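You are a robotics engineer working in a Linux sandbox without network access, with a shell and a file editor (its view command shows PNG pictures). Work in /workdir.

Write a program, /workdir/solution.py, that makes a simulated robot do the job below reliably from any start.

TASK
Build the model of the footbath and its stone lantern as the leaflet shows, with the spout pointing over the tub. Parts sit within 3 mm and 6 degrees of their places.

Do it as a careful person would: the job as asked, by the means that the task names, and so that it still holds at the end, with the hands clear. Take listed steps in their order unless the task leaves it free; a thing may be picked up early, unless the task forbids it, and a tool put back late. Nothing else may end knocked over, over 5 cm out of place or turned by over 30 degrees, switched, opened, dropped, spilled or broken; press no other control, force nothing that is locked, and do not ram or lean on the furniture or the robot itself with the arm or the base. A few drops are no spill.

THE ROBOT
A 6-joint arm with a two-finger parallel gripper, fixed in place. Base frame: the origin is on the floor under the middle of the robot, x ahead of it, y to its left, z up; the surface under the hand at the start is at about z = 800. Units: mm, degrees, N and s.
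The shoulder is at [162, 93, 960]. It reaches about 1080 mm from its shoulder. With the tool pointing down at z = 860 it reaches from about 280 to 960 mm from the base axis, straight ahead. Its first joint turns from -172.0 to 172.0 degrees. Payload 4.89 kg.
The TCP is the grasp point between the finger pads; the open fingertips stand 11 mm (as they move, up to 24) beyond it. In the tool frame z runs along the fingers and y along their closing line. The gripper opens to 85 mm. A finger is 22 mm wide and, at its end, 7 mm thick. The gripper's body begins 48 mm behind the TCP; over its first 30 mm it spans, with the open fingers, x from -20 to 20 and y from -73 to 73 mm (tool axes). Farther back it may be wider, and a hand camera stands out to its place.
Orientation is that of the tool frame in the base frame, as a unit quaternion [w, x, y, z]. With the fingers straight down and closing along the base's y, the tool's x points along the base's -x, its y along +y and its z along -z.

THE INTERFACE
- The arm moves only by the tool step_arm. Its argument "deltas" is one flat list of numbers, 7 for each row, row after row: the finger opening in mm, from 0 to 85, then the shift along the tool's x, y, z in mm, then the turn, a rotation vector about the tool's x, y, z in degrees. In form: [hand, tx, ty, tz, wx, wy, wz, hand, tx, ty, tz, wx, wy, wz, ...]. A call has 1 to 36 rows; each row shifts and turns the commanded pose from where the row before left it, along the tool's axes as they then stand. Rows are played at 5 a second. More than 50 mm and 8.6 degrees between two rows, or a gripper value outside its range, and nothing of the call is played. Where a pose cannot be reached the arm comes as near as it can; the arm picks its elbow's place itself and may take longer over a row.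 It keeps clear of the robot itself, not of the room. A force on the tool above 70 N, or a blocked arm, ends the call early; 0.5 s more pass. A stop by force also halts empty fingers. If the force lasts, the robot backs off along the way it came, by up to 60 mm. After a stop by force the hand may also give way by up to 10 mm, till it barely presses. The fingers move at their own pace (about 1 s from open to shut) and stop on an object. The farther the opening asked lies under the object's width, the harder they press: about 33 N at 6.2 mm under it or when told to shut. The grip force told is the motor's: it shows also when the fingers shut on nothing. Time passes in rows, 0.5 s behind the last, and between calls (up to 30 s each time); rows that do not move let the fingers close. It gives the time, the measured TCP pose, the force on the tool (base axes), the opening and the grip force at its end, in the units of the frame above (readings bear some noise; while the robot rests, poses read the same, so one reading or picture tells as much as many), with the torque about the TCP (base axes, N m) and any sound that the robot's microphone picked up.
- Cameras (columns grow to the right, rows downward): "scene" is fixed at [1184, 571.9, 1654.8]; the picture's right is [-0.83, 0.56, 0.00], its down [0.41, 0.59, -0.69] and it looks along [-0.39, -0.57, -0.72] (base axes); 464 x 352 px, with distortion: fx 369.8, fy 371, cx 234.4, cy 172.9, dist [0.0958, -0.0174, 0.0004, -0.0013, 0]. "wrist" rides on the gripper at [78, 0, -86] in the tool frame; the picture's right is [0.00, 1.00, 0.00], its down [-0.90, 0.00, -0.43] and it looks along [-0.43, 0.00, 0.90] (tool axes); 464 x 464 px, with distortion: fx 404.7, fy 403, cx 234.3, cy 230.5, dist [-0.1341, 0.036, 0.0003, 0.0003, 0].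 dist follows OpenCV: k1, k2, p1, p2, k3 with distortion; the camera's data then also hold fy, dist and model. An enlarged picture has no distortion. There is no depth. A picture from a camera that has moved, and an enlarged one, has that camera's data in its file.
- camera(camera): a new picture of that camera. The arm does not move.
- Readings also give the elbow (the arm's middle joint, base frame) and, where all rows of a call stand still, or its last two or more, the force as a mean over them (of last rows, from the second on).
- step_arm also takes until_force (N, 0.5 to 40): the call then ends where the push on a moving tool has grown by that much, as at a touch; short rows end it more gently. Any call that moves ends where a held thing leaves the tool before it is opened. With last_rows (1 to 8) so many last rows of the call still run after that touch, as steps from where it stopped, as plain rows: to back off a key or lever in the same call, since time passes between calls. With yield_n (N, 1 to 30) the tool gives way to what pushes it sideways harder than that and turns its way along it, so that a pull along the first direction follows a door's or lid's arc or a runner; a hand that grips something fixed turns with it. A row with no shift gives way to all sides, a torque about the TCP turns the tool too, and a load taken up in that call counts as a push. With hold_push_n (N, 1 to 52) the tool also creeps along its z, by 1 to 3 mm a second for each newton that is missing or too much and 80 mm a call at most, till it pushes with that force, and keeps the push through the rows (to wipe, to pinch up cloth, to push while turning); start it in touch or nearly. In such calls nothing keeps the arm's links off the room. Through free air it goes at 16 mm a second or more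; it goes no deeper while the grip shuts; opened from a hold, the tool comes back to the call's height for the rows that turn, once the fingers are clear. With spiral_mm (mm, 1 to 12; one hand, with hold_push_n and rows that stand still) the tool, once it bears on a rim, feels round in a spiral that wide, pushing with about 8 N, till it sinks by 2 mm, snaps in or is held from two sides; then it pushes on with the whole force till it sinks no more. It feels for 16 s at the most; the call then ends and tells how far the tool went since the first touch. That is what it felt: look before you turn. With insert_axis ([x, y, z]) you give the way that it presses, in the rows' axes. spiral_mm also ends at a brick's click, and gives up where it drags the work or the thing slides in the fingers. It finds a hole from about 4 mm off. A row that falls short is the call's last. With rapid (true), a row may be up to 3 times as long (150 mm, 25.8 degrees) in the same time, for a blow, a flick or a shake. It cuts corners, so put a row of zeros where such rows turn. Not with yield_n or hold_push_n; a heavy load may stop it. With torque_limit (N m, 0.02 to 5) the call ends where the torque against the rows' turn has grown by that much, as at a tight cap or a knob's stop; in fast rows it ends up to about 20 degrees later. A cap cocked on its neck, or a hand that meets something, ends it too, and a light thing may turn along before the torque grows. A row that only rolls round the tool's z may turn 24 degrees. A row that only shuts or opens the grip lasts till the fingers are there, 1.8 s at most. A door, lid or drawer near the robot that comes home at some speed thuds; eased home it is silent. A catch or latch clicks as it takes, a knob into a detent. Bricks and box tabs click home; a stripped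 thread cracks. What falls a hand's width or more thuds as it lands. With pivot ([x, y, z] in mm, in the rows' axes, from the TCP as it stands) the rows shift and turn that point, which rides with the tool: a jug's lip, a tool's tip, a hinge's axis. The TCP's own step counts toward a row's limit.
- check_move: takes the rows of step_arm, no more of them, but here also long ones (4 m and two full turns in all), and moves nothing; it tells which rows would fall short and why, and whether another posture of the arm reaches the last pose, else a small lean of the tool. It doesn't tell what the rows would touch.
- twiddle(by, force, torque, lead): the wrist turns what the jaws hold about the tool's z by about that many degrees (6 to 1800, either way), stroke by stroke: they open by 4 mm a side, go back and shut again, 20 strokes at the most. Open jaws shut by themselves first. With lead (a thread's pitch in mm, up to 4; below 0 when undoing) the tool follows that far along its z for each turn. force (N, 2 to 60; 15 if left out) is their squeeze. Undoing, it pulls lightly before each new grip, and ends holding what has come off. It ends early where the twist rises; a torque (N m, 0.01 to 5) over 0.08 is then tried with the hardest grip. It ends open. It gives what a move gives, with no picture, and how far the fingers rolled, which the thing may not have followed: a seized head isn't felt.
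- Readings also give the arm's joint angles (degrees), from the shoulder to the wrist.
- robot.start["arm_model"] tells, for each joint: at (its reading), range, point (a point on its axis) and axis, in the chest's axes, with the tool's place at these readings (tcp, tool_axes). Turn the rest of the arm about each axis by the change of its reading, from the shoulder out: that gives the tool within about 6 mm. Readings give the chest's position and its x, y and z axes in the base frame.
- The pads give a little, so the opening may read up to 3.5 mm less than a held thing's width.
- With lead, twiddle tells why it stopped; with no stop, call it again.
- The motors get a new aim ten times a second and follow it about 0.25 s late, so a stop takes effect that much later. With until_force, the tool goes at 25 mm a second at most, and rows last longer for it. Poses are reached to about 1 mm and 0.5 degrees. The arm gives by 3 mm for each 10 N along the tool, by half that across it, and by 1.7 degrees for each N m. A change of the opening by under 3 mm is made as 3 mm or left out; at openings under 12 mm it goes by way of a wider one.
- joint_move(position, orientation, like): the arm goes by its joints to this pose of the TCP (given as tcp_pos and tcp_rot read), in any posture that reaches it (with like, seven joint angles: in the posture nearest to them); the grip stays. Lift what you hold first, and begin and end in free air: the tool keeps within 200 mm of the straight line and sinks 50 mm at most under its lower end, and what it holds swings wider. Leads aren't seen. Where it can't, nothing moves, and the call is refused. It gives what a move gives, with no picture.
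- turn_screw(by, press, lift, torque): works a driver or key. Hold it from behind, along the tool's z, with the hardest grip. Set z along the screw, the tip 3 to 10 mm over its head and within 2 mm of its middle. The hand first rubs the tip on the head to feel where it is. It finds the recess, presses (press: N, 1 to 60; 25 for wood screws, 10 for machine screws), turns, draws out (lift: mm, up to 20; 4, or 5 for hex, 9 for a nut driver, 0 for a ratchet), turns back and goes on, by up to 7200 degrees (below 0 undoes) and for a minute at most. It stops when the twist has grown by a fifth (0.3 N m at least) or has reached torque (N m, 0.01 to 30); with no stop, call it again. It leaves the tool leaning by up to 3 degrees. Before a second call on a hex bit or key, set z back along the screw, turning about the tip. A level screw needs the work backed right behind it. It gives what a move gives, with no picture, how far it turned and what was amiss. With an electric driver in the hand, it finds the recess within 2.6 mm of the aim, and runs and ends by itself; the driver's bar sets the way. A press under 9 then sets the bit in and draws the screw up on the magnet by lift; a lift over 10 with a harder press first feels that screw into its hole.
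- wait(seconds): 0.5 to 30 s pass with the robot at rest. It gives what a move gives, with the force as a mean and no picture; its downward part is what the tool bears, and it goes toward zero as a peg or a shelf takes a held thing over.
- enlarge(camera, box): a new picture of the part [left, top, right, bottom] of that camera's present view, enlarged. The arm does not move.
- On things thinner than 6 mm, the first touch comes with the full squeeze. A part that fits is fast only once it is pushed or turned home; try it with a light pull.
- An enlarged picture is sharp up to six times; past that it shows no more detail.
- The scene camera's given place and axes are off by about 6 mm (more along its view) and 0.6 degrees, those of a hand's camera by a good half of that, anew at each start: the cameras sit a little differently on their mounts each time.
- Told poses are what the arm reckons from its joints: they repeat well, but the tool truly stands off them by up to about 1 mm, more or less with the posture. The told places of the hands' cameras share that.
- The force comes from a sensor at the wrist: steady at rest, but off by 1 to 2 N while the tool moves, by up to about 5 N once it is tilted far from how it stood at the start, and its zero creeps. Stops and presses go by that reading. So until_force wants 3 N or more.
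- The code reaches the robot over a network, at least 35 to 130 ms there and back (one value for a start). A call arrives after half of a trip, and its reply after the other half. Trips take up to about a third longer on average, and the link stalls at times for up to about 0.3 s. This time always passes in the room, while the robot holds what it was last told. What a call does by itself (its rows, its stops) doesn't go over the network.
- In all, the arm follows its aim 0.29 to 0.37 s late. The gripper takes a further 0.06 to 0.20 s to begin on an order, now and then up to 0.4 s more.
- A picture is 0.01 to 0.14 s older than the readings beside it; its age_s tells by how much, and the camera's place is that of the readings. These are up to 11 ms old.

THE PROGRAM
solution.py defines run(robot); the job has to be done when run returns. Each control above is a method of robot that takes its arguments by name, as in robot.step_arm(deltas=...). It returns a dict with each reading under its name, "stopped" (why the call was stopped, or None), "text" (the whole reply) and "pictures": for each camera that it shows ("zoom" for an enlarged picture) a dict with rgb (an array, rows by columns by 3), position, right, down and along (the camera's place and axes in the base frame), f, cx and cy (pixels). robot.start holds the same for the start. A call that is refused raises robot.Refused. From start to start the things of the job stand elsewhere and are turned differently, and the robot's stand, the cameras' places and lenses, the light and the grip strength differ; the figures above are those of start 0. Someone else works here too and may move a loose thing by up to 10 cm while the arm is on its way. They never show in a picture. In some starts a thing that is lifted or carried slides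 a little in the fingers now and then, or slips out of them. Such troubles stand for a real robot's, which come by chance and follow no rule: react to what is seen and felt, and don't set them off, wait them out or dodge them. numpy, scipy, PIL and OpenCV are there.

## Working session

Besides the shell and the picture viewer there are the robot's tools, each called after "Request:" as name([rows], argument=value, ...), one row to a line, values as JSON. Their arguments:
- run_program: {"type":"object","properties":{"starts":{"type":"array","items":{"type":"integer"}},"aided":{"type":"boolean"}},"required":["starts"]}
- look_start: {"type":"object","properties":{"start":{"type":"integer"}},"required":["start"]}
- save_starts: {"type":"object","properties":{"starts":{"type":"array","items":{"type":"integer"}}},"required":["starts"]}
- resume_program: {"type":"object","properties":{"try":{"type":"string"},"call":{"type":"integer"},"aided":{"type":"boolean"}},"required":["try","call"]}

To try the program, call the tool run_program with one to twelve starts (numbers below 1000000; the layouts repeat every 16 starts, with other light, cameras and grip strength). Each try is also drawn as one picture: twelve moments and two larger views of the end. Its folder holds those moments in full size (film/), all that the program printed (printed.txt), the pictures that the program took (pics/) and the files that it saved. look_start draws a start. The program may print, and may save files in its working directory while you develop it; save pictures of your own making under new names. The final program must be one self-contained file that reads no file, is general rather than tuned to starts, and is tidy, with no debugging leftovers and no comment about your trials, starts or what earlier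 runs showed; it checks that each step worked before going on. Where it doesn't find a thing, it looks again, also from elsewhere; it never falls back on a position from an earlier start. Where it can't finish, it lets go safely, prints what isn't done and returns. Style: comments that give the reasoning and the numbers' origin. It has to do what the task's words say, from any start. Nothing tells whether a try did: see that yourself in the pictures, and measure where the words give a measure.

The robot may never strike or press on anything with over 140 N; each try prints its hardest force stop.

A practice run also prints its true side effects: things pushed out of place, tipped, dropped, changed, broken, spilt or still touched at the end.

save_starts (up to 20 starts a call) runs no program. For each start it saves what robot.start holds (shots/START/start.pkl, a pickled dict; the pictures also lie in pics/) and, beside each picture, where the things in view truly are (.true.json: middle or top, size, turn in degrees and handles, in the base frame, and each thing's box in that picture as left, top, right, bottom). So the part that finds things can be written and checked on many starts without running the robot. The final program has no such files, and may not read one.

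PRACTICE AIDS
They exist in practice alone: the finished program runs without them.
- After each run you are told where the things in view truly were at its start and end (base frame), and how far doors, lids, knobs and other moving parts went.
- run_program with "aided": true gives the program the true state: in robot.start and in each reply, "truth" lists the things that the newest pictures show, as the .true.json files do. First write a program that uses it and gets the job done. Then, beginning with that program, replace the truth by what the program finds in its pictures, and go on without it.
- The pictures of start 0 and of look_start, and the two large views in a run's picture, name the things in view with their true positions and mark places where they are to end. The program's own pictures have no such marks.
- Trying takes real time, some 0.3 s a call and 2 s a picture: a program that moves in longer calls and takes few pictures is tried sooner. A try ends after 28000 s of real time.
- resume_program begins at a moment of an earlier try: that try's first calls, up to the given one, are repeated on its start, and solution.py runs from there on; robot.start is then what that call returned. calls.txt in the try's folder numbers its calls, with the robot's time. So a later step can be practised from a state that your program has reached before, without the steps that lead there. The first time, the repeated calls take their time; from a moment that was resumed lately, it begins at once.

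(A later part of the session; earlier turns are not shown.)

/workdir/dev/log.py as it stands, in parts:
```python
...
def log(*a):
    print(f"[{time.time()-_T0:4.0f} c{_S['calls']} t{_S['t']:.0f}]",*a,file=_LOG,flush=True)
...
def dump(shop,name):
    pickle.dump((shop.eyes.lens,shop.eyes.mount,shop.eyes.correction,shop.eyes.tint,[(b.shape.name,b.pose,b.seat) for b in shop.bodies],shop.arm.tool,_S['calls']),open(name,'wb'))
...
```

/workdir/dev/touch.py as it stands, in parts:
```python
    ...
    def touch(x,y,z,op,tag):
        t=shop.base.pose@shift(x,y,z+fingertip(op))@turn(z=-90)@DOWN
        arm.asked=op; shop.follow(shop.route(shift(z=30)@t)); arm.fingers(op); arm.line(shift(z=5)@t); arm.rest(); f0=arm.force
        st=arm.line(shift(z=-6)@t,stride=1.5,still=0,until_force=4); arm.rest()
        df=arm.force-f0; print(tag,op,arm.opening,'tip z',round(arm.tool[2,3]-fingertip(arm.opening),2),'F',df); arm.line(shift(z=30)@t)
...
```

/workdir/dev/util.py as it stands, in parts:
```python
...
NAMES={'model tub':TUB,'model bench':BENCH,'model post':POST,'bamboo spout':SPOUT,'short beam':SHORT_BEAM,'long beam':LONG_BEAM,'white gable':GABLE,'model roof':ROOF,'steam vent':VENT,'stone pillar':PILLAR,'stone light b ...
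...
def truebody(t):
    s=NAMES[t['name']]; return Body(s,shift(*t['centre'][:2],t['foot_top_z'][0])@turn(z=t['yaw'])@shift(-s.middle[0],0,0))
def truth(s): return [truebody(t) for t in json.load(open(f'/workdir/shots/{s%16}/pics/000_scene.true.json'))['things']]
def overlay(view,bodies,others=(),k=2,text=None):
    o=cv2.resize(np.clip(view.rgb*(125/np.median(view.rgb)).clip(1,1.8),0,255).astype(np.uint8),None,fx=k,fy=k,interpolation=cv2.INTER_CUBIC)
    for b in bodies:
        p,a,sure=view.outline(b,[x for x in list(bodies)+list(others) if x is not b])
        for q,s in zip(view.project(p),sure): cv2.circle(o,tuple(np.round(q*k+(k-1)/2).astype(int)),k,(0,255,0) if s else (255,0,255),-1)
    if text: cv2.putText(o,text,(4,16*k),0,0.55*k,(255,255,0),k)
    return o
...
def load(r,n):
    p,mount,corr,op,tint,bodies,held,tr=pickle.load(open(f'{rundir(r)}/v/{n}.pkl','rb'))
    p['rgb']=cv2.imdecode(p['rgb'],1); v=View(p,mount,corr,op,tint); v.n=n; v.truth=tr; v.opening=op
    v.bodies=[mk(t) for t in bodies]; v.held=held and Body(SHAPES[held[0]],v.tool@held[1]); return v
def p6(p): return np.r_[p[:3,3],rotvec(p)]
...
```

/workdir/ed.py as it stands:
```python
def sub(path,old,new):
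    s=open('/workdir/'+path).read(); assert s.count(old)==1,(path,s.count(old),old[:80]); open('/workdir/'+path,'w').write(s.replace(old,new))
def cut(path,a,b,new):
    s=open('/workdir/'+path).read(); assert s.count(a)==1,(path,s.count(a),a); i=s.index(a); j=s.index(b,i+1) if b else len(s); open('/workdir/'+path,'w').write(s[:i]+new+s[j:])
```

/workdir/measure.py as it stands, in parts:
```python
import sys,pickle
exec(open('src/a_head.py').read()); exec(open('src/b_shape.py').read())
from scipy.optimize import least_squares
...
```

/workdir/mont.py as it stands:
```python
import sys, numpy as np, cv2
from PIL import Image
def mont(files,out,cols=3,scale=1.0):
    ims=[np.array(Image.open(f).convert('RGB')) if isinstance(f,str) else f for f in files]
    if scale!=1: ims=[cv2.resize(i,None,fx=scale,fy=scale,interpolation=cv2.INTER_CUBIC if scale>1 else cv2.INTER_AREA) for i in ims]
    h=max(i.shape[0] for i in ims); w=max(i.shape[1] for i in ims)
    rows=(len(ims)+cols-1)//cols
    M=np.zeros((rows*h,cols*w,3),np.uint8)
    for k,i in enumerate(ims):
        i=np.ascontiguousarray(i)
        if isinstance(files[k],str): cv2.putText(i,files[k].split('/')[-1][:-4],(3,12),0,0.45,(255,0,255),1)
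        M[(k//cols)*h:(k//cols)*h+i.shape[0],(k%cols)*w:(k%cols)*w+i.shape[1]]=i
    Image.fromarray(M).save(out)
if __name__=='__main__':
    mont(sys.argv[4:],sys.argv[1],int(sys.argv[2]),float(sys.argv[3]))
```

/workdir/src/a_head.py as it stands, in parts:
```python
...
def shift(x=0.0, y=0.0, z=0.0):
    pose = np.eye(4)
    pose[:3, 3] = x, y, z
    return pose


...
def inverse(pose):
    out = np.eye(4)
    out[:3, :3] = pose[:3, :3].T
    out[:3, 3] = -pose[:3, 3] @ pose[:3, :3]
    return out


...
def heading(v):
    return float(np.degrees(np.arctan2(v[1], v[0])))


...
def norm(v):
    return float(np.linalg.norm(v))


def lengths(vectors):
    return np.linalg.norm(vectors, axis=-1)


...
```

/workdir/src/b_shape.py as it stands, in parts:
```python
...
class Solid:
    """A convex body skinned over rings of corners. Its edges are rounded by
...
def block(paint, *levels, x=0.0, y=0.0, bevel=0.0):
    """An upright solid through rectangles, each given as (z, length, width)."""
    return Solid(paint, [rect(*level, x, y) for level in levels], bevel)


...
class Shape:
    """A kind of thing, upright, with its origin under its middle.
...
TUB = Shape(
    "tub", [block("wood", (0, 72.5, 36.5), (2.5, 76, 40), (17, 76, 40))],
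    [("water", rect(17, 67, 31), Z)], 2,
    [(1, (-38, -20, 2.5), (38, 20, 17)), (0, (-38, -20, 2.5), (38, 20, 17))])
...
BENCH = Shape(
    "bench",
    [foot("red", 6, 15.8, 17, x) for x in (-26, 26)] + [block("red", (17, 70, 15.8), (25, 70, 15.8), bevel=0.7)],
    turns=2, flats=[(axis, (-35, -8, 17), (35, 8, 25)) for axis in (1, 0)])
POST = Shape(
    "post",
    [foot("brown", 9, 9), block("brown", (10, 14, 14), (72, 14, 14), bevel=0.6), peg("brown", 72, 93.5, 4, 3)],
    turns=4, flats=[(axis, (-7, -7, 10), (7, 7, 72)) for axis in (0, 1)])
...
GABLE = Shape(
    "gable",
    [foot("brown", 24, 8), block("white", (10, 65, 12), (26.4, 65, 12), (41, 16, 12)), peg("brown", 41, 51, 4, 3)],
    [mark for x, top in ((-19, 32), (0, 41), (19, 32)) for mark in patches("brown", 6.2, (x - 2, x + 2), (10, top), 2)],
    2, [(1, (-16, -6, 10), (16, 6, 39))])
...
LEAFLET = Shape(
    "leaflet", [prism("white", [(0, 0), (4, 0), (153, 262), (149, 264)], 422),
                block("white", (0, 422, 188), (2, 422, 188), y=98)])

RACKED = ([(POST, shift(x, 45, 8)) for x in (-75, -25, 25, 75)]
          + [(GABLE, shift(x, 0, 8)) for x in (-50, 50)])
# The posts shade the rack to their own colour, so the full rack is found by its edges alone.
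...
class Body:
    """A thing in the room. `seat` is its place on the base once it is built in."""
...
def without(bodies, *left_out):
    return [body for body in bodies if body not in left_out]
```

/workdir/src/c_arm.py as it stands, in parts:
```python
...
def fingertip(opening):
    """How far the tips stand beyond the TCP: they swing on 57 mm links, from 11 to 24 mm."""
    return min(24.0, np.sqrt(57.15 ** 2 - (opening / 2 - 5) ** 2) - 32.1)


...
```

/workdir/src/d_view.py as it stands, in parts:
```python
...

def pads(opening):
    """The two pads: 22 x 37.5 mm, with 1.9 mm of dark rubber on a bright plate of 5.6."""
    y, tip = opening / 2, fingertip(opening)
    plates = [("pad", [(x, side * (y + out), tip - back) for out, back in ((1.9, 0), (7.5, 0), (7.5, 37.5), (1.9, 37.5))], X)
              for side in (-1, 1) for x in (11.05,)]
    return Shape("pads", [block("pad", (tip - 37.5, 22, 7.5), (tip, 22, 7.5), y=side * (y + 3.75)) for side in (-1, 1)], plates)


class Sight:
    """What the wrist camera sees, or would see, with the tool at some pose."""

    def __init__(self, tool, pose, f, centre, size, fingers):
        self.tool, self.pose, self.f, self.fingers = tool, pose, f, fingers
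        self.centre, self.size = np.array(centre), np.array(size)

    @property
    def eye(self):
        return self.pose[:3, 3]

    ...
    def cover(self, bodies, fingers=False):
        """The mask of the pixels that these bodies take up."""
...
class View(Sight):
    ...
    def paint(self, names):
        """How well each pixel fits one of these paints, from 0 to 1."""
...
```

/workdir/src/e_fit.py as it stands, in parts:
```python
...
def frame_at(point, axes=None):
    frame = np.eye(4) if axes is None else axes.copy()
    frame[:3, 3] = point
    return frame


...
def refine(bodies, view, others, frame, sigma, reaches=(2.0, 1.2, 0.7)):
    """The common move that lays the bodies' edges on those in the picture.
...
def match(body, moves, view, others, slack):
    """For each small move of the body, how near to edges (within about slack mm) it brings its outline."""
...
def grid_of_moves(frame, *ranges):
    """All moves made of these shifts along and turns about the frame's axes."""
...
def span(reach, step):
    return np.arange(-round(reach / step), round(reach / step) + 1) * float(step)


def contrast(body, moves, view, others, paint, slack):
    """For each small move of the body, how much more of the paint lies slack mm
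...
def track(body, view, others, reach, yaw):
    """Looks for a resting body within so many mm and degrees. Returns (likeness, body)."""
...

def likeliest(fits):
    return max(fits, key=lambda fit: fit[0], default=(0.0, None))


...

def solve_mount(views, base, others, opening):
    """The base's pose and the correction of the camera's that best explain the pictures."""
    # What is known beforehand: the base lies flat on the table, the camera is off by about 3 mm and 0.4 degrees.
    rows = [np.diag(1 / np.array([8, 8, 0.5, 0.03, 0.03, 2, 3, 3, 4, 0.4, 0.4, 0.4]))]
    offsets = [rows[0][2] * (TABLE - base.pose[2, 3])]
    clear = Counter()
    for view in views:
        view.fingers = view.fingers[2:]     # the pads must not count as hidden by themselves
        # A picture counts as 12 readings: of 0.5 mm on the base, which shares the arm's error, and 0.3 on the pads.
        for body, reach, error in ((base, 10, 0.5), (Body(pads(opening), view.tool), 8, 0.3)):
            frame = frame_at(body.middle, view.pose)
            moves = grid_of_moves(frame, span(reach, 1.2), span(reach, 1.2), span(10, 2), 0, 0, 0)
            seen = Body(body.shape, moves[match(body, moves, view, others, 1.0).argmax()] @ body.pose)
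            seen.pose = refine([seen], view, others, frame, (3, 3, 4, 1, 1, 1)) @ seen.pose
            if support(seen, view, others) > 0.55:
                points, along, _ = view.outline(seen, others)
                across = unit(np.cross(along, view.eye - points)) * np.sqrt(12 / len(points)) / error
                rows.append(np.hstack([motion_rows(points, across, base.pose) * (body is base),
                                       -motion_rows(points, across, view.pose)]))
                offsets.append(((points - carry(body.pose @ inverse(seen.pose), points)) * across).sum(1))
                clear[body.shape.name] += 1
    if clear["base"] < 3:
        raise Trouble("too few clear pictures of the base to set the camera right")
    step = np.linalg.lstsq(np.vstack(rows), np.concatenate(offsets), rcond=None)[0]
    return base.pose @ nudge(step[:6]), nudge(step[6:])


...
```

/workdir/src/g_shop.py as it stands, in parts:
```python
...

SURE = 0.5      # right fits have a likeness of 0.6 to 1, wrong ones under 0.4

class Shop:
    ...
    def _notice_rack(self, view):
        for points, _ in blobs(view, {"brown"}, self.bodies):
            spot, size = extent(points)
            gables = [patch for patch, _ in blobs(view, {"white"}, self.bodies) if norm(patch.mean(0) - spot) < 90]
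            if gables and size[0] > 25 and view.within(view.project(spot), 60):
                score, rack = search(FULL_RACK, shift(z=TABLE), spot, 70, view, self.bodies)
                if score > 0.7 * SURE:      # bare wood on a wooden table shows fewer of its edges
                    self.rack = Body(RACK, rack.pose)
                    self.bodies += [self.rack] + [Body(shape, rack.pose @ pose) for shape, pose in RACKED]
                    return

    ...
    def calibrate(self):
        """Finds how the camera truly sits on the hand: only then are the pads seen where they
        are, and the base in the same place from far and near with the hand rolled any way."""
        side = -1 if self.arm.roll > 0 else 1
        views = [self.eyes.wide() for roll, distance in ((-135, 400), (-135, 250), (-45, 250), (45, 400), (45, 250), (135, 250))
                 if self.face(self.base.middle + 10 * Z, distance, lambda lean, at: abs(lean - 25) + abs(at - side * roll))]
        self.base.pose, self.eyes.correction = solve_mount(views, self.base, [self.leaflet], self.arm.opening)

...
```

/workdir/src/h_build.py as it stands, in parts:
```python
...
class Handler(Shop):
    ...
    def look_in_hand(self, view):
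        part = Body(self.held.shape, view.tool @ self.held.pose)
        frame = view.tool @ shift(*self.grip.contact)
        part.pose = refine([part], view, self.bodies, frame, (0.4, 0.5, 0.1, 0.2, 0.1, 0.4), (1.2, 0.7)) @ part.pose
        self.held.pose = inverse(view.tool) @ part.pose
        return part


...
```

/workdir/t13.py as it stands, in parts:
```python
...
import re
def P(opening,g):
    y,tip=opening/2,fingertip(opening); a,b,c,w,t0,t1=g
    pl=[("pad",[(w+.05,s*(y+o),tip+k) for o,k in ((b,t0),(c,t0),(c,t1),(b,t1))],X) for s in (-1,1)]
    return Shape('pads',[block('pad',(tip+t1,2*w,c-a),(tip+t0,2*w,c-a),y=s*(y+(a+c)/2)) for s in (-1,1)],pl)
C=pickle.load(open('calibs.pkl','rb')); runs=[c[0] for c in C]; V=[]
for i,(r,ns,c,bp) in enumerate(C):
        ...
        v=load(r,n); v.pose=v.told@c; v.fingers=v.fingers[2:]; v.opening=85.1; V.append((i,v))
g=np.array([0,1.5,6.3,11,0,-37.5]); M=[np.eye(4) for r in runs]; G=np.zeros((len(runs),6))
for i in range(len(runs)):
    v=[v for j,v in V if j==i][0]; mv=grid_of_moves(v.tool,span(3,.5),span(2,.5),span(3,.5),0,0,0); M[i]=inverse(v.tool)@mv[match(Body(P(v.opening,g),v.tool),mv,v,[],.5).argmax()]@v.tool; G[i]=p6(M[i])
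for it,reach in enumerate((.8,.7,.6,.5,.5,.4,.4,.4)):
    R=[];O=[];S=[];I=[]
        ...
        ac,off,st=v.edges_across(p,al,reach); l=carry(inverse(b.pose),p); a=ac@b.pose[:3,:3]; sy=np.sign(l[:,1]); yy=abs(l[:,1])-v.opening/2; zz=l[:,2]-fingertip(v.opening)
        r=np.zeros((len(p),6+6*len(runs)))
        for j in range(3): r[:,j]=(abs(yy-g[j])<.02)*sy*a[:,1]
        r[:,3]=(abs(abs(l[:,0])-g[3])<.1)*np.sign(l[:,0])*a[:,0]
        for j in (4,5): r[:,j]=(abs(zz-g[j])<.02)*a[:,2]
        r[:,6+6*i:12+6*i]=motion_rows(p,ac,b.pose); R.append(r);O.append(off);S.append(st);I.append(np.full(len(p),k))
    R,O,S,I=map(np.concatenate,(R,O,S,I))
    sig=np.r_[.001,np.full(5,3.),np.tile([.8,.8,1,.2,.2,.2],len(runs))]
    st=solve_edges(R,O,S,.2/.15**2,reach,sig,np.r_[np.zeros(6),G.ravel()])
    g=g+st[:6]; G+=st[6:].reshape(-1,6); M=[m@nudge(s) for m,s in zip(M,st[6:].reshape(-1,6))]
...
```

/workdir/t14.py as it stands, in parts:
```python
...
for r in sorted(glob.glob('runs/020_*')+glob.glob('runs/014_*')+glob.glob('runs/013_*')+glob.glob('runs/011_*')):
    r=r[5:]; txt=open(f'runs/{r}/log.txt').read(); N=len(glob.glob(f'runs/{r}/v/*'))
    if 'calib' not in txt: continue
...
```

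View /workdir/view/a.png

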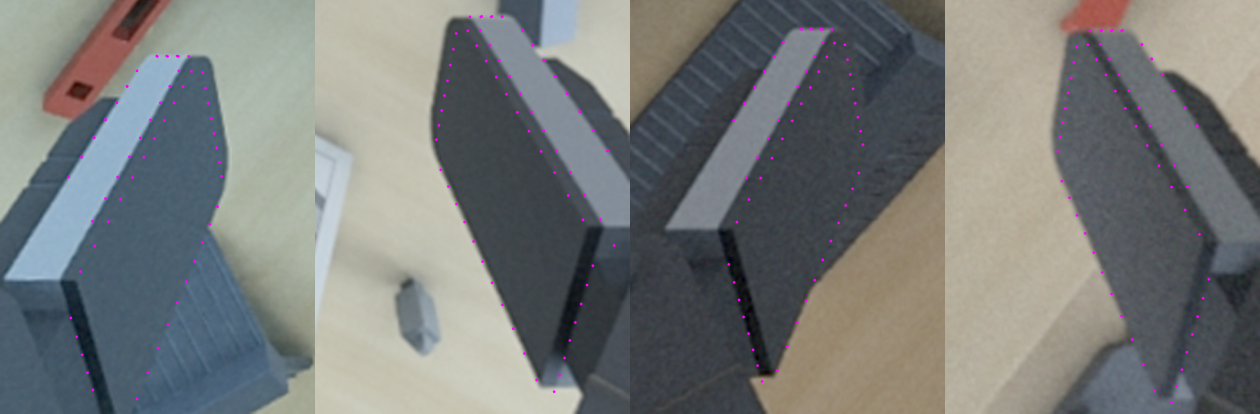

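```bash
cd /workdir && export OMP_NUM_THREADS=1 OPENBLAS_NUM_THREADS=1 && sed -i 's/\.001,np.full(5,3.)/np.full(6,3.)/; s/g=np.array(\[0,1.5,6.3,11,0,-37.5\])/g=np.array([-.3,1.2,6.3,11,-1.5,-38.5])/' t13.py && python3 t13.py | tail -3
```

```text
[  0.29   1.81   6.93  10.99  -2.39 -38.67] 0.0367554404934073
[  0.29   1.81   6.93  10.99  -2.39 -38.67] 0.0373353126634242
[-0.    0.15 -0.   -0.   -0.02  0.01] [0.58 0.68 0.85 0.07 0.04 0.14]
```

View /workdir/view/a.png

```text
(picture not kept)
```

```bash
cd /workdir && export OMP_NUM_THREADS=1 OPENBLAS_NUM_THREADS=1 && cat > e1.py <<'EOF'
from ed import *
cut('t13.py','def P(','C=pickle','''def P(opening,g):
    y,tip=opening/2,fingertip(opening); a,b,c,w,t0,t1,toe=g
    q=lambda x,s,a,c:[(x,s*(y+o-toe*(k==t0)),tip+k) for o,k in ((a,t0),(c,t0),(c,t1),(a,t1))]
    return Shape('pads',[Solid('pad',[q(-w,s,a,c),q(w,s,a,c)]) for s in (-1,1)],[('pad',q(w+.05,s,b,c),X) for s in (-1,1)])
''')
s=open('t13.py').read()
s=s.replace('[-.3,1.2,6.3,11,-1.5,-38.5]','[.7,2.2,7.3,11,0,-37.5,1.]').replace('6+6*len(runs)','7+6*len(runs)').replace('r[:,6+6*i:12+6*i]','r[:,7+6*i:13+6*i]').replace('np.full(6,3.)','np.full(7,3.)').replace('np.zeros(6),G','np.zeros(7),G').replace('st[:6]','st[:7]').replace('st[6:]','st[7:]')
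s=s.replace("        for j in range(3): r[:,j]","        f=(zz-g[5])/(g[4]-g[5]); yy=yy+f*g[6]; r[:,6]=-f*sy*a[:,1]\n        for j in range(3): r[:,j]").replace('(.8,.7,.6,.5,.5,.4,.4,.4)','(1.5,1.2,1,.8,.7,.6,.5,.5)')
open('t13.py','w').write(s)
EOF
python3 e1.py; python3 t13.py | tail -5
```

```text
[  0.31   1.83   6.95  10.99  -2.7  -38.97   0.03] 0.03932737930665189
[  0.3    1.83   6.95  10.99  -2.71 -38.98   0.02] 0.03811874066832832
[  0.3    1.83   6.95  10.99  -2.72 -38.98   0.02] 0.0376534347215024
[  0.3    1.83   6.95  10.99  -2.72 -38.98   0.02] 0.03771524337384408
[-0.    0.15 -0.   -0.   -0.    0.01] [0.59 0.68 0.32 0.08 0.04 0.15]
```

View /workdir/view/a.png

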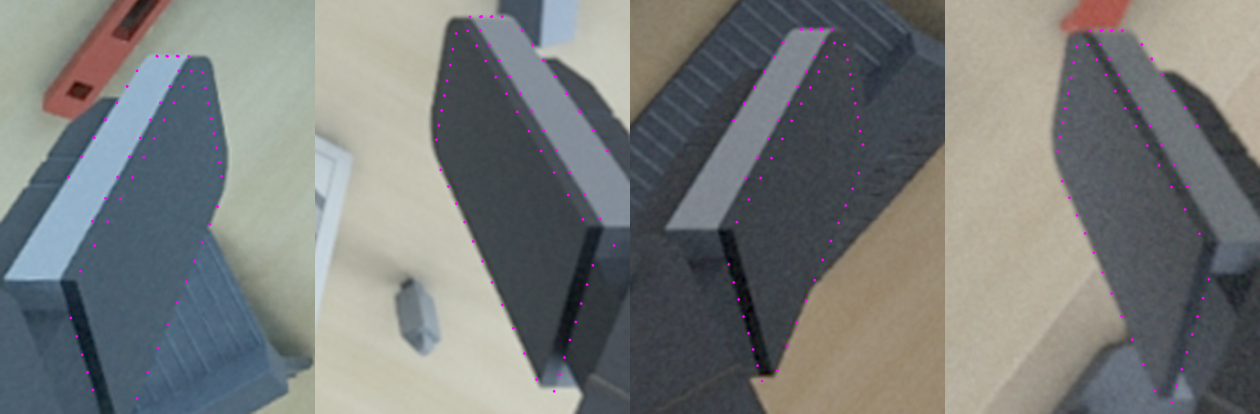

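```bash
cd /workdir && export OMP_NUM_THREADS=1 OPENBLAS_NUM_THREADS=1 && cat > e1.py <<'EOF'
from ed import *
cut('src/d_view.py','def pads(','class Sight:','')
sub('src/b_shape.py','\nRACKED =','''# The fully open pads in the tool's frame: dark rubber on bright plates, with rounded tips.
PADS = Shape(
    "pads", [block("pad", (-28, 22, 6.65), (8.3, 22, 6.65), (10.4, 18, 6.65), y=y) for y in (-46.18, 46.18)],
    [("pad", [(11.05, side * y, z) for y, z in ((44.4, -28), (49.5, -28), (49.5, 8.3), (44.4, 8.3))], X)
     for side in (-1, 1)])

RACKED =''')
sub('src/e_fit.py','Body(pads(opening), view.tool)','Body(PADS, view.tool)')
sub('src/e_fit.py','def solve_mount(views, base, others, opening):','def solve_mount(views, base, others):')
sub('src/g_shop.py',', [self.leaflet], self.arm.opening)',', [self.leaflet])')
EOF
python3 e1.py; cat > t11.py <<'EOF'
exec(open('dev/util.py').read())
import re
_s=support
def support(b,v,o):
    r=_s(b,v,o); S.append(r); return r
new={}
for r,ns,c0,bp0 in pickle.load(open('calibs.pkl','rb')):
    txt=open(f'runs/{r}/log.txt').read(); vs=[load(r,n) for n in ns]; S=[]
    bp,c=solve_mount(vs,vs[0].bodies[0],vs[0].bodies[1:]); new[r]=c
    out=[]
    for n,name in re.findall(r'refine v(\d+) (spout|post|short beam)',txt)[::2][-4:]:
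        v=load(r,int(n)); v.pose=v.told@c; b=v.held; h=inverse(v.tool)@b.pose; h[1,3]=0; h[:3,:3]=np.round(h[:3,:3]); b.pose=v.tool@h; fr=v.tool@shift(z=15)
        m=refine([b],v,v.bodies,fr,(2,2,.1,.02,.1,.4)); out.append((inverse(fr)@m@fr)[1,3])
    print(r,p6(c)-p6(c0),bp[2,3].round(1),'pads %.2f'%min(S[1::2]),np.array(out))
pickle.dump(new,open('newcal.pkl','wb'))
EOF
python3 t11.py
```

```text
011_start0 [-0.48 -0.67  0.03 -0.14  0.08  0.1 ] 799.4 pads 0.90 []
011_start1 [ 0.4   0.63 -0.22  0.12 -0.05 -0.2 ] 799.8 pads 0.92 []
011_start4 [ 0.39  1.13 -0.17  0.24 -0.1   0.13] 799.9 pads 0.72 []
011_start5 [-1.12 -1.06 -0.1  -0.22  0.17  0.33] 799.2 pads 0.83 []
013_start10 [ 0.94  0.1  -0.27 -0.01 -0.13 -0.39] 799.9 pads 0.91 []
013_start12 [-0.14  1.05 -0.72  0.21  0.08 -0.02] 800.0 pads 0.81 []
013_start13 [-1.06 -0.38 -0.49 -0.13  0.18  0.3 ] 800.0 pads 0.91 []
013_start14 [ 0.32  0.97 -0.28  0.19 -0.02 -0.22] 800.3 pads 0.93 []
013_start15 [-1.09 -0.05 -0.45 -0.05  0.23  0.1 ] 800.6 pads 0.91 []
013_start6 [-0.7  -0.79 -0.41 -0.18  0.16 -0.04] 799.4 pads 0.92 []
013_start7 [-1.18  0.1  -0.15  0.01  0.22  0.2 ] 799.2 pads 0.90 []
013_start9 [-0.2  -0.86 -0.31 -0.2   0.07 -0.13] 799.6 pads 0.91 []
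014_start1 [ 0.57  0.97 -0.05  0.16 -0.06 -0.2 ] 799.8 pads 0.86 [ 0.02 -0.02  0.02  0.02]
014_start12 [ 0.15  0.86 -0.16  0.13 -0.03  0.07] 799.9 pads 0.78 []
020_start12 [ 0.15  0.86 -0.11  0.13 -0.04  0.09] 799.9 pads 0.83 [-0.06 -0.04  0.15  0.13]
020_start13 [-1.63  0.26 -0.52  0.03  0.24  0.22] 799.8 pads 0.89 [0.25]
020_start14 [ 0.21  0.85  0.11  0.13  0.01 -0.25] 800.5 pads 0.94 []
020_start17 [ 1.19 -0.07 -0.42 -0.03 -0.21  0.12] 799.7 pads 0.86 [ 0.03  0.16 -0.18 -0.23]
020_start2 [ 0.85 -1.06  0.02 -0.15 -0.17  0.22] 799.0 pads 0.85 []
020_start5 [-1.1  -1.88  0.28 -0.29  0.12  0.42] 799.0 pads 0.91 [0.07 0.09 0.08 0.05]
```

```bash
cd /workdir && export OMP_NUM_THREADS=1 OPENBLAS_NUM_THREADS=1
cat > e1.py <<'EOF'
from ed import *
sub('src/e_fit.py','def likeliest(','''def track_in_hand(part, view, others, frame):
    """Measures a held part, which may have slid along the pads or turned between them;
    `frame` is the tool's, set where they touch. Returns (score, part)."""
    def fit(move, play, handicap):
        moved = Body(part.shape, move @ part.pose)
        moved.pose = refine([moved], view, others, frame, (0.2 + play, 0.15, play, 0.1, play, 0.3), (1.0, 0.6)) @ moved.pose
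        return support(moved, view, others) - handicap, moved

    fits = [fit(np.eye(4), 0.08, 0.0)]
    if fits[0][0] < 0.9:
        # One picture tells depth poorly, so a slide must explain it the better the longer it is.
        for reach, swing in ((5, 3), (12, 24)):
            moves = grid_of_moves(frame, span(reach, reach / 10), 0, span(reach, reach / 10), 0, span(swing, swing ** 0.25), 0)
            far = lengths(part.corners @ (moves[:, :3, :3] - np.eye(3)).transpose(0, 2, 1) + moves[:, None, :3, 3]).max(1)
            handicaps = 0.04 + 0.025 * np.sqrt(far)
            scores = match(part, moves, view, others, reach / 10) - handicaps
            fits += [fit(moves[k], reach / 10, handicaps[k]) for k in np.argsort(-scores)[:40:8]]
    return likeliest(fits)


def likeliest(''')
cut('src/h_build.py','''        frame = view.tool @ shift(*self.grip.contact)
''','        self.held.pose = inverse(view.tool)','''        part = track_in_hand(part, view, self.bodies, view.tool @ shift(*self.grip.contact))[1]
''')
sub('src/g_shop.py','SURE = 0.5      # right fits have a likeness of 0.6 to 1, wrong ones under 0.4','SURE = 0.62     # right fits have a likeness of 0.7 to 1, wrong ones under 0.6')
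sub('src/g_shop.py','score > 0.7 * SURE:','score > 0.55 * SURE:')
EOF
python3 e1.py; cat > t11.py <<'EOF'
exec(open('dev/util.py').read())
import re
new=pickle.load(open('newcal.pkl','rb')); ims=[]
for r in ('020_start5','020_start12','020_start17'):
    txt=open(f'runs/{r}/log.txt').read()
    for blk in txt.split('STEP')[1:]:
        ns=list(map(int,re.findall(r'inhand v(\d+)',blk)))
        if not ns: continue
        g=load(r,ns[0]-1); g.pose=g.told@new[r]; sh=load(r,ns[0]).held.shape
        b=min([b for b in g.bodies if b.shape is sh],key=lambda b:norm(b.middle-g.tool[:3,3])); b.pose[2,3]=808 if sh in(POST,GABLE) else 800
        s,b2=track(b,g,without(g.bodies,b),4,3); h=inverse(g.tool)@b2.pose; h[1,3]=0; h[:3,:3]=np.round(h[:3,:3]) if abs(h[2,2])>.999 else h[:3,:3]
        if sh in (BENCH,TUB): ims.append(overlay(g,[b2],k=2)[300:650,100:830])
        def err(v,p):
            tr=min([t for t in v.truth if NAMES.get(t['name']) is p.shape],key=lambda t:norm(t['centre']-p.middle)); return ((tr['centre']-p.middle)@v.tool[:3,:3]).round(1)
        print(r[9:],sh.name,'%.2f'%s,err(g,b2),end=': ')
        for n in ns[:4]:
            v=load(r,n); v.pose=v.told@new[r]; p=Body(sh,v.tool@h); t=time.time(); fr=v.tool@shift(z=fingertip(v.opening)-5)
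            s,q=track_in_hand(p,v,v.bodies,fr); h=inverse(v.tool)@q.pose
            print('%.2f'%s,p6(inverse(fr)@q.pose@inverse(p.pose)@fr)[[0,2,4]].round(1),end=' ')
        print('err',err(v,q),'%.1fs'%(time.time()-t))
mont(ims[:6],'view/a.png',2,.9)
EOF
python3 t11.py
```

```text
5 tub 0.94 [-2.   0.9  0.3]: 0.91 [-0.3  1.  -0.5] 0.93 [ 0.1 -0.  -0. ] err [-1.   1.5 -1.2] 0.0s
5 spout 0.97 [-3.1  0.5 -0.1]: 0.84 [-1.3  2.   0.2] 0.99 [ 0.1 -0.   0. ] 0.99 [ 0. -0.  0.] err [-2.2  0.8 -1.9] 0.0s
5 bench 0.94 [-1.   1.2 -0.7]: 0.91 [-0.6  1.3  2.7] 0.99 [-0.  0. -0.] 0.98 [-0.  0.  0.] 0.99 [-0.  0. -0.] err [-0.3  1.6 -1. ] 0.0s
5 bench 0.99 [-1.4  0.6 -0.6]: 0.99 [0.1 0.  0. ] 1.00 [-0.  0.  0.] 0.96 [-0. -0. -0.] err [-1.4  0.8 -0.6] 0.0s
5 post 0.98 [-2.   1.  -0.3]: 0.81 [-0.6  2.9 -0.2] 0.99 [ 0. -0.  0.] 0.99 [-0. -0.  0.] 0.99 [ 0. -0.  0.] err [-0.5  1.  -0.9] 0.0s
12 tub 0.99 [0.7 1.6 0.5]: 0.93 [-0.2 -0.  -0. ] 0.99 [-0.  -0.  -0.1] err [-0.5  1.1  0.4] 0.0s
12 spout 0.98 [2.7 0.4 0.7]: 0.96 [-0.1  0.  -0. ] 0.93 [ 0.  0. -0.] 0.93 [-0.  0. -0.] 0.94 [ 0.  0. -0.] err [2.  1.9 0.2] 0.0s
12 bench 0.81 [-0.5  1.4 -0.5]: 0.91 [-0.3  4.1  2.7] 1.00 [0. 0. 0.] 1.00 [-0.  0.  0.] 0.99 [0. 0. 0.] err [-0.9 -0.4 -0.8] 0.0s
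17 tub 0.96 [-0.9 -1.9  0.4]: 0.94 [ 0.4  0.  -0. ] 0.96 [ 0.1 -0.  -0. ] err [-0.5 -0.1  0.2] 0.0s
17 spout 0.99 [ 1.  -0.3  0. ]: 0.91 [-0.4 -0.  -0. ] 0.95 [0.2 0.  0. ] 0.94 [-0.  0.  0.] 0.97 [ 0.  0. -0.] err [ 2.9 -1.1 -1.1] 0.0s
17 bench 0.91 [ 0.5 -0.5 -0.4]: 0.95 [-0.3  0.6  2. ] 1.00 [-0.  0.  0.] err [-0.1  0.1 -0.2] 0.0s
17 bench 0.90 [ 0.4 -0.5 -0.4]: 0.97 [0.3 0.  0. ] 0.95 [0.1 0.  0. ] err [ 0.2 -0.3  0.5] 0.0s
17 post 0.80 [ 0.3  0.4 -0.2]: 0.88 [ 0. -0.  0.] 0.95 [ 0. -0.  0.] err [-0.4 -0.2 -0.3] 0.0s
17 post 0.68 [ 1.3 -1.8 -0.2]: 0.88 [ 0.3  0.  -0. ] 0.98 [ 0. -0.  0.] err [ 0.7 -1.3 -0. ] 0.0s
17 post 0.79 [ 1.  -0.9 -0.2]: 0.92 [ 0. -0.  0.] 0.96 [-0.  -0.   0.1] 0.91 [ 0. -0.  0.] 0.94 [-0. -0.  0.] err [ 1.1 -1.6  0.3] 0.0s
17 post 0.54 [ 0.5 -1.3 -0.2]: 0.88 [-0.2 -0.   0.1] 0.82 [ 0.1 -0.1  0.3] 0.93 [-0.1  0.  -0. ] 0.96 [0. 0. 0.] err [ 0.8 -1.2  0.5] 0.0s
17 short beam 0.97 [0.1 0.2 0.6]: 0.99 [ 0.1 -0.  -0.1] 0.97 [ 0.  -0.  -0.1] err [-0.4  0.2  0.9] 0.0s
17 short beam 0.98 [-0.9 -1.2  0.6]: 0.99 [ 0.  -0.1 -0. ] 0.96 [ 0.1 -0.1 -0. ] err [-0.4 -0.5  0.5] 0.0s
```

View /workdir/view/a.png

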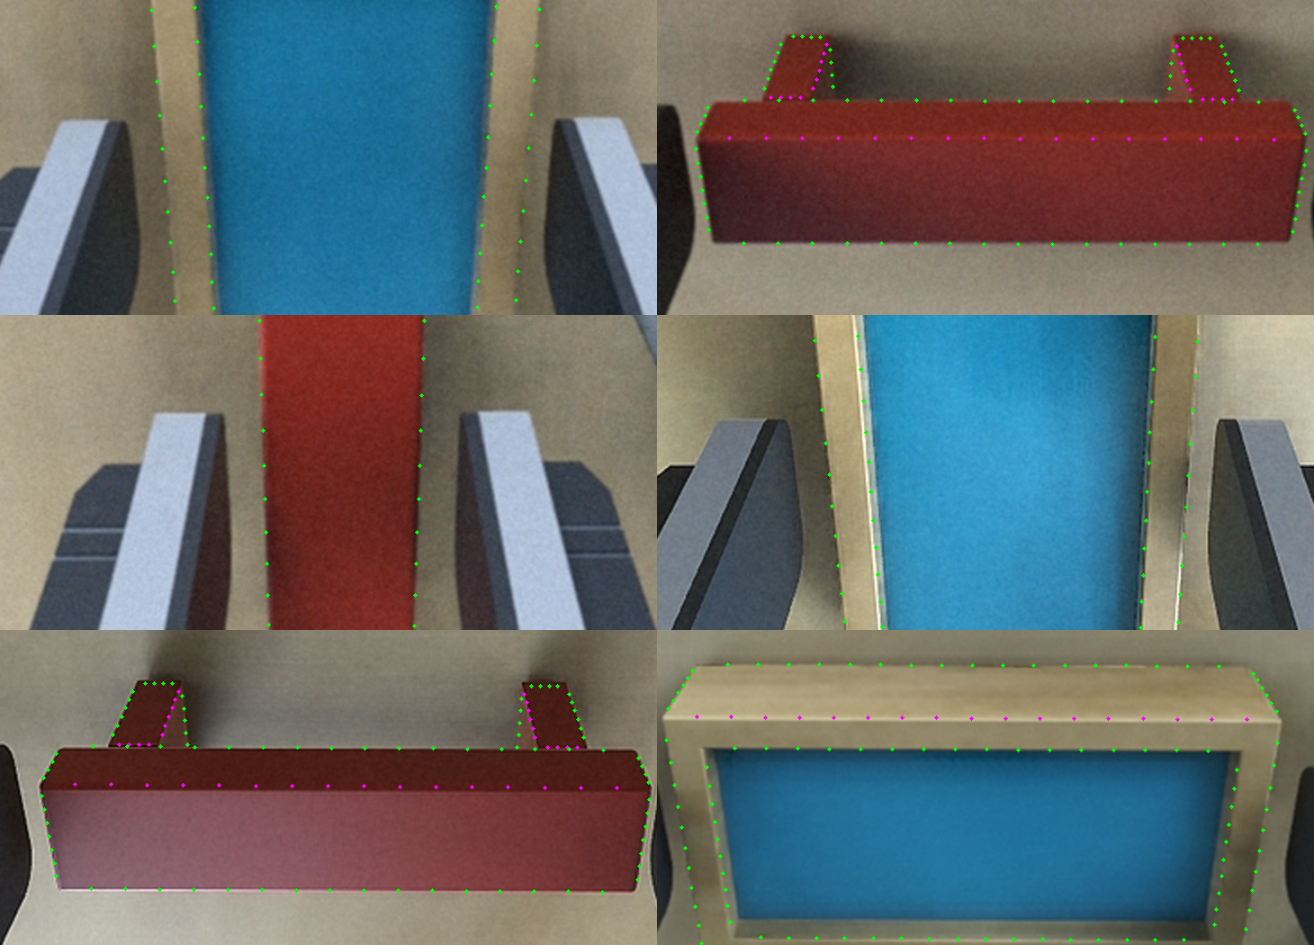

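```bash
cd /workdir && export OMP_NUM_THREADS=1 OPENBLAS_NUM_THREADS=1 && cat > t11.py <<'EOF'
exec(open('dev/util.py').read())
new=pickle.load(open('newcal.pkl','rb')); ims=[]
for r in new:
    T=None
    for f in glob.glob(f'runs/{r}/v/*'):
        T=T or [t for t in pickle.load(open(f,'rb'))[-1] or [] if t['name']=='leaflet']
    if not T: continue
    T=T[0]; w=load(r,12); leaf=[b for b in w.bodies if b.shape is LEAFLET][0]; leaf.pose[2,3]=800
    views=[v for v in (load(r,n) for n in range(1,9)) if len(v.bodies)==1]
    for v in views: v.pose=v.told@new[r]
    for reach,step,yaws in ((10,2,span(3,.5)),):
        moves=grid_of_moves(leaf.pose,span(reach,step),span(reach,step),0,0,0,yaws); sc=0
        for v in views: sc=sc+contrast(leaf,moves,v,[],cv2.GaussianBlur(v.paint({'white'})*~v.cover(v.bodies,True),(0,0),step/2),step)
        leaf.pose=moves[sc.argmax()]@leaf.pose
    e=lambda: (((T['centre']-leaf.middle)@leaf.pose[:3,:3]).round(1),round((T['yaw']-heading(leaf.pose[:3,0])+90)%180-90,1))
    a=e()
    for v in views: leaf.pose=refine([leaf],v,v.bodies,frame_at(leaf.middle),(2,2,.01,.01,.01,.5),(4,2.5))@leaf.pose
    print(r,T['size'],T['foot_top_z'],'%.2f'%sc.max(),a,e())
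    ims+=[overlay(v,[leaf],k=1) for v in views]
mont(ims[-4:],'view/a.png',4,.8)
EOF
python3 t11.py
```

```text
Traceback (most recent call last):
  File "/workdir/t11.py", line 20, in <module>
    mont(ims[-4:],'view/a.png',4,.8)
    ~~~~^^^^^^^^^^^^^^^^^^^^^^^^^^^^
  File "/workdir/mont.py", line 6, in mont
    h=max(i.shape[0] for i in ims); w=max(i.shape[1] for i in ims)
ValueError: max() iterable argument is empty
```

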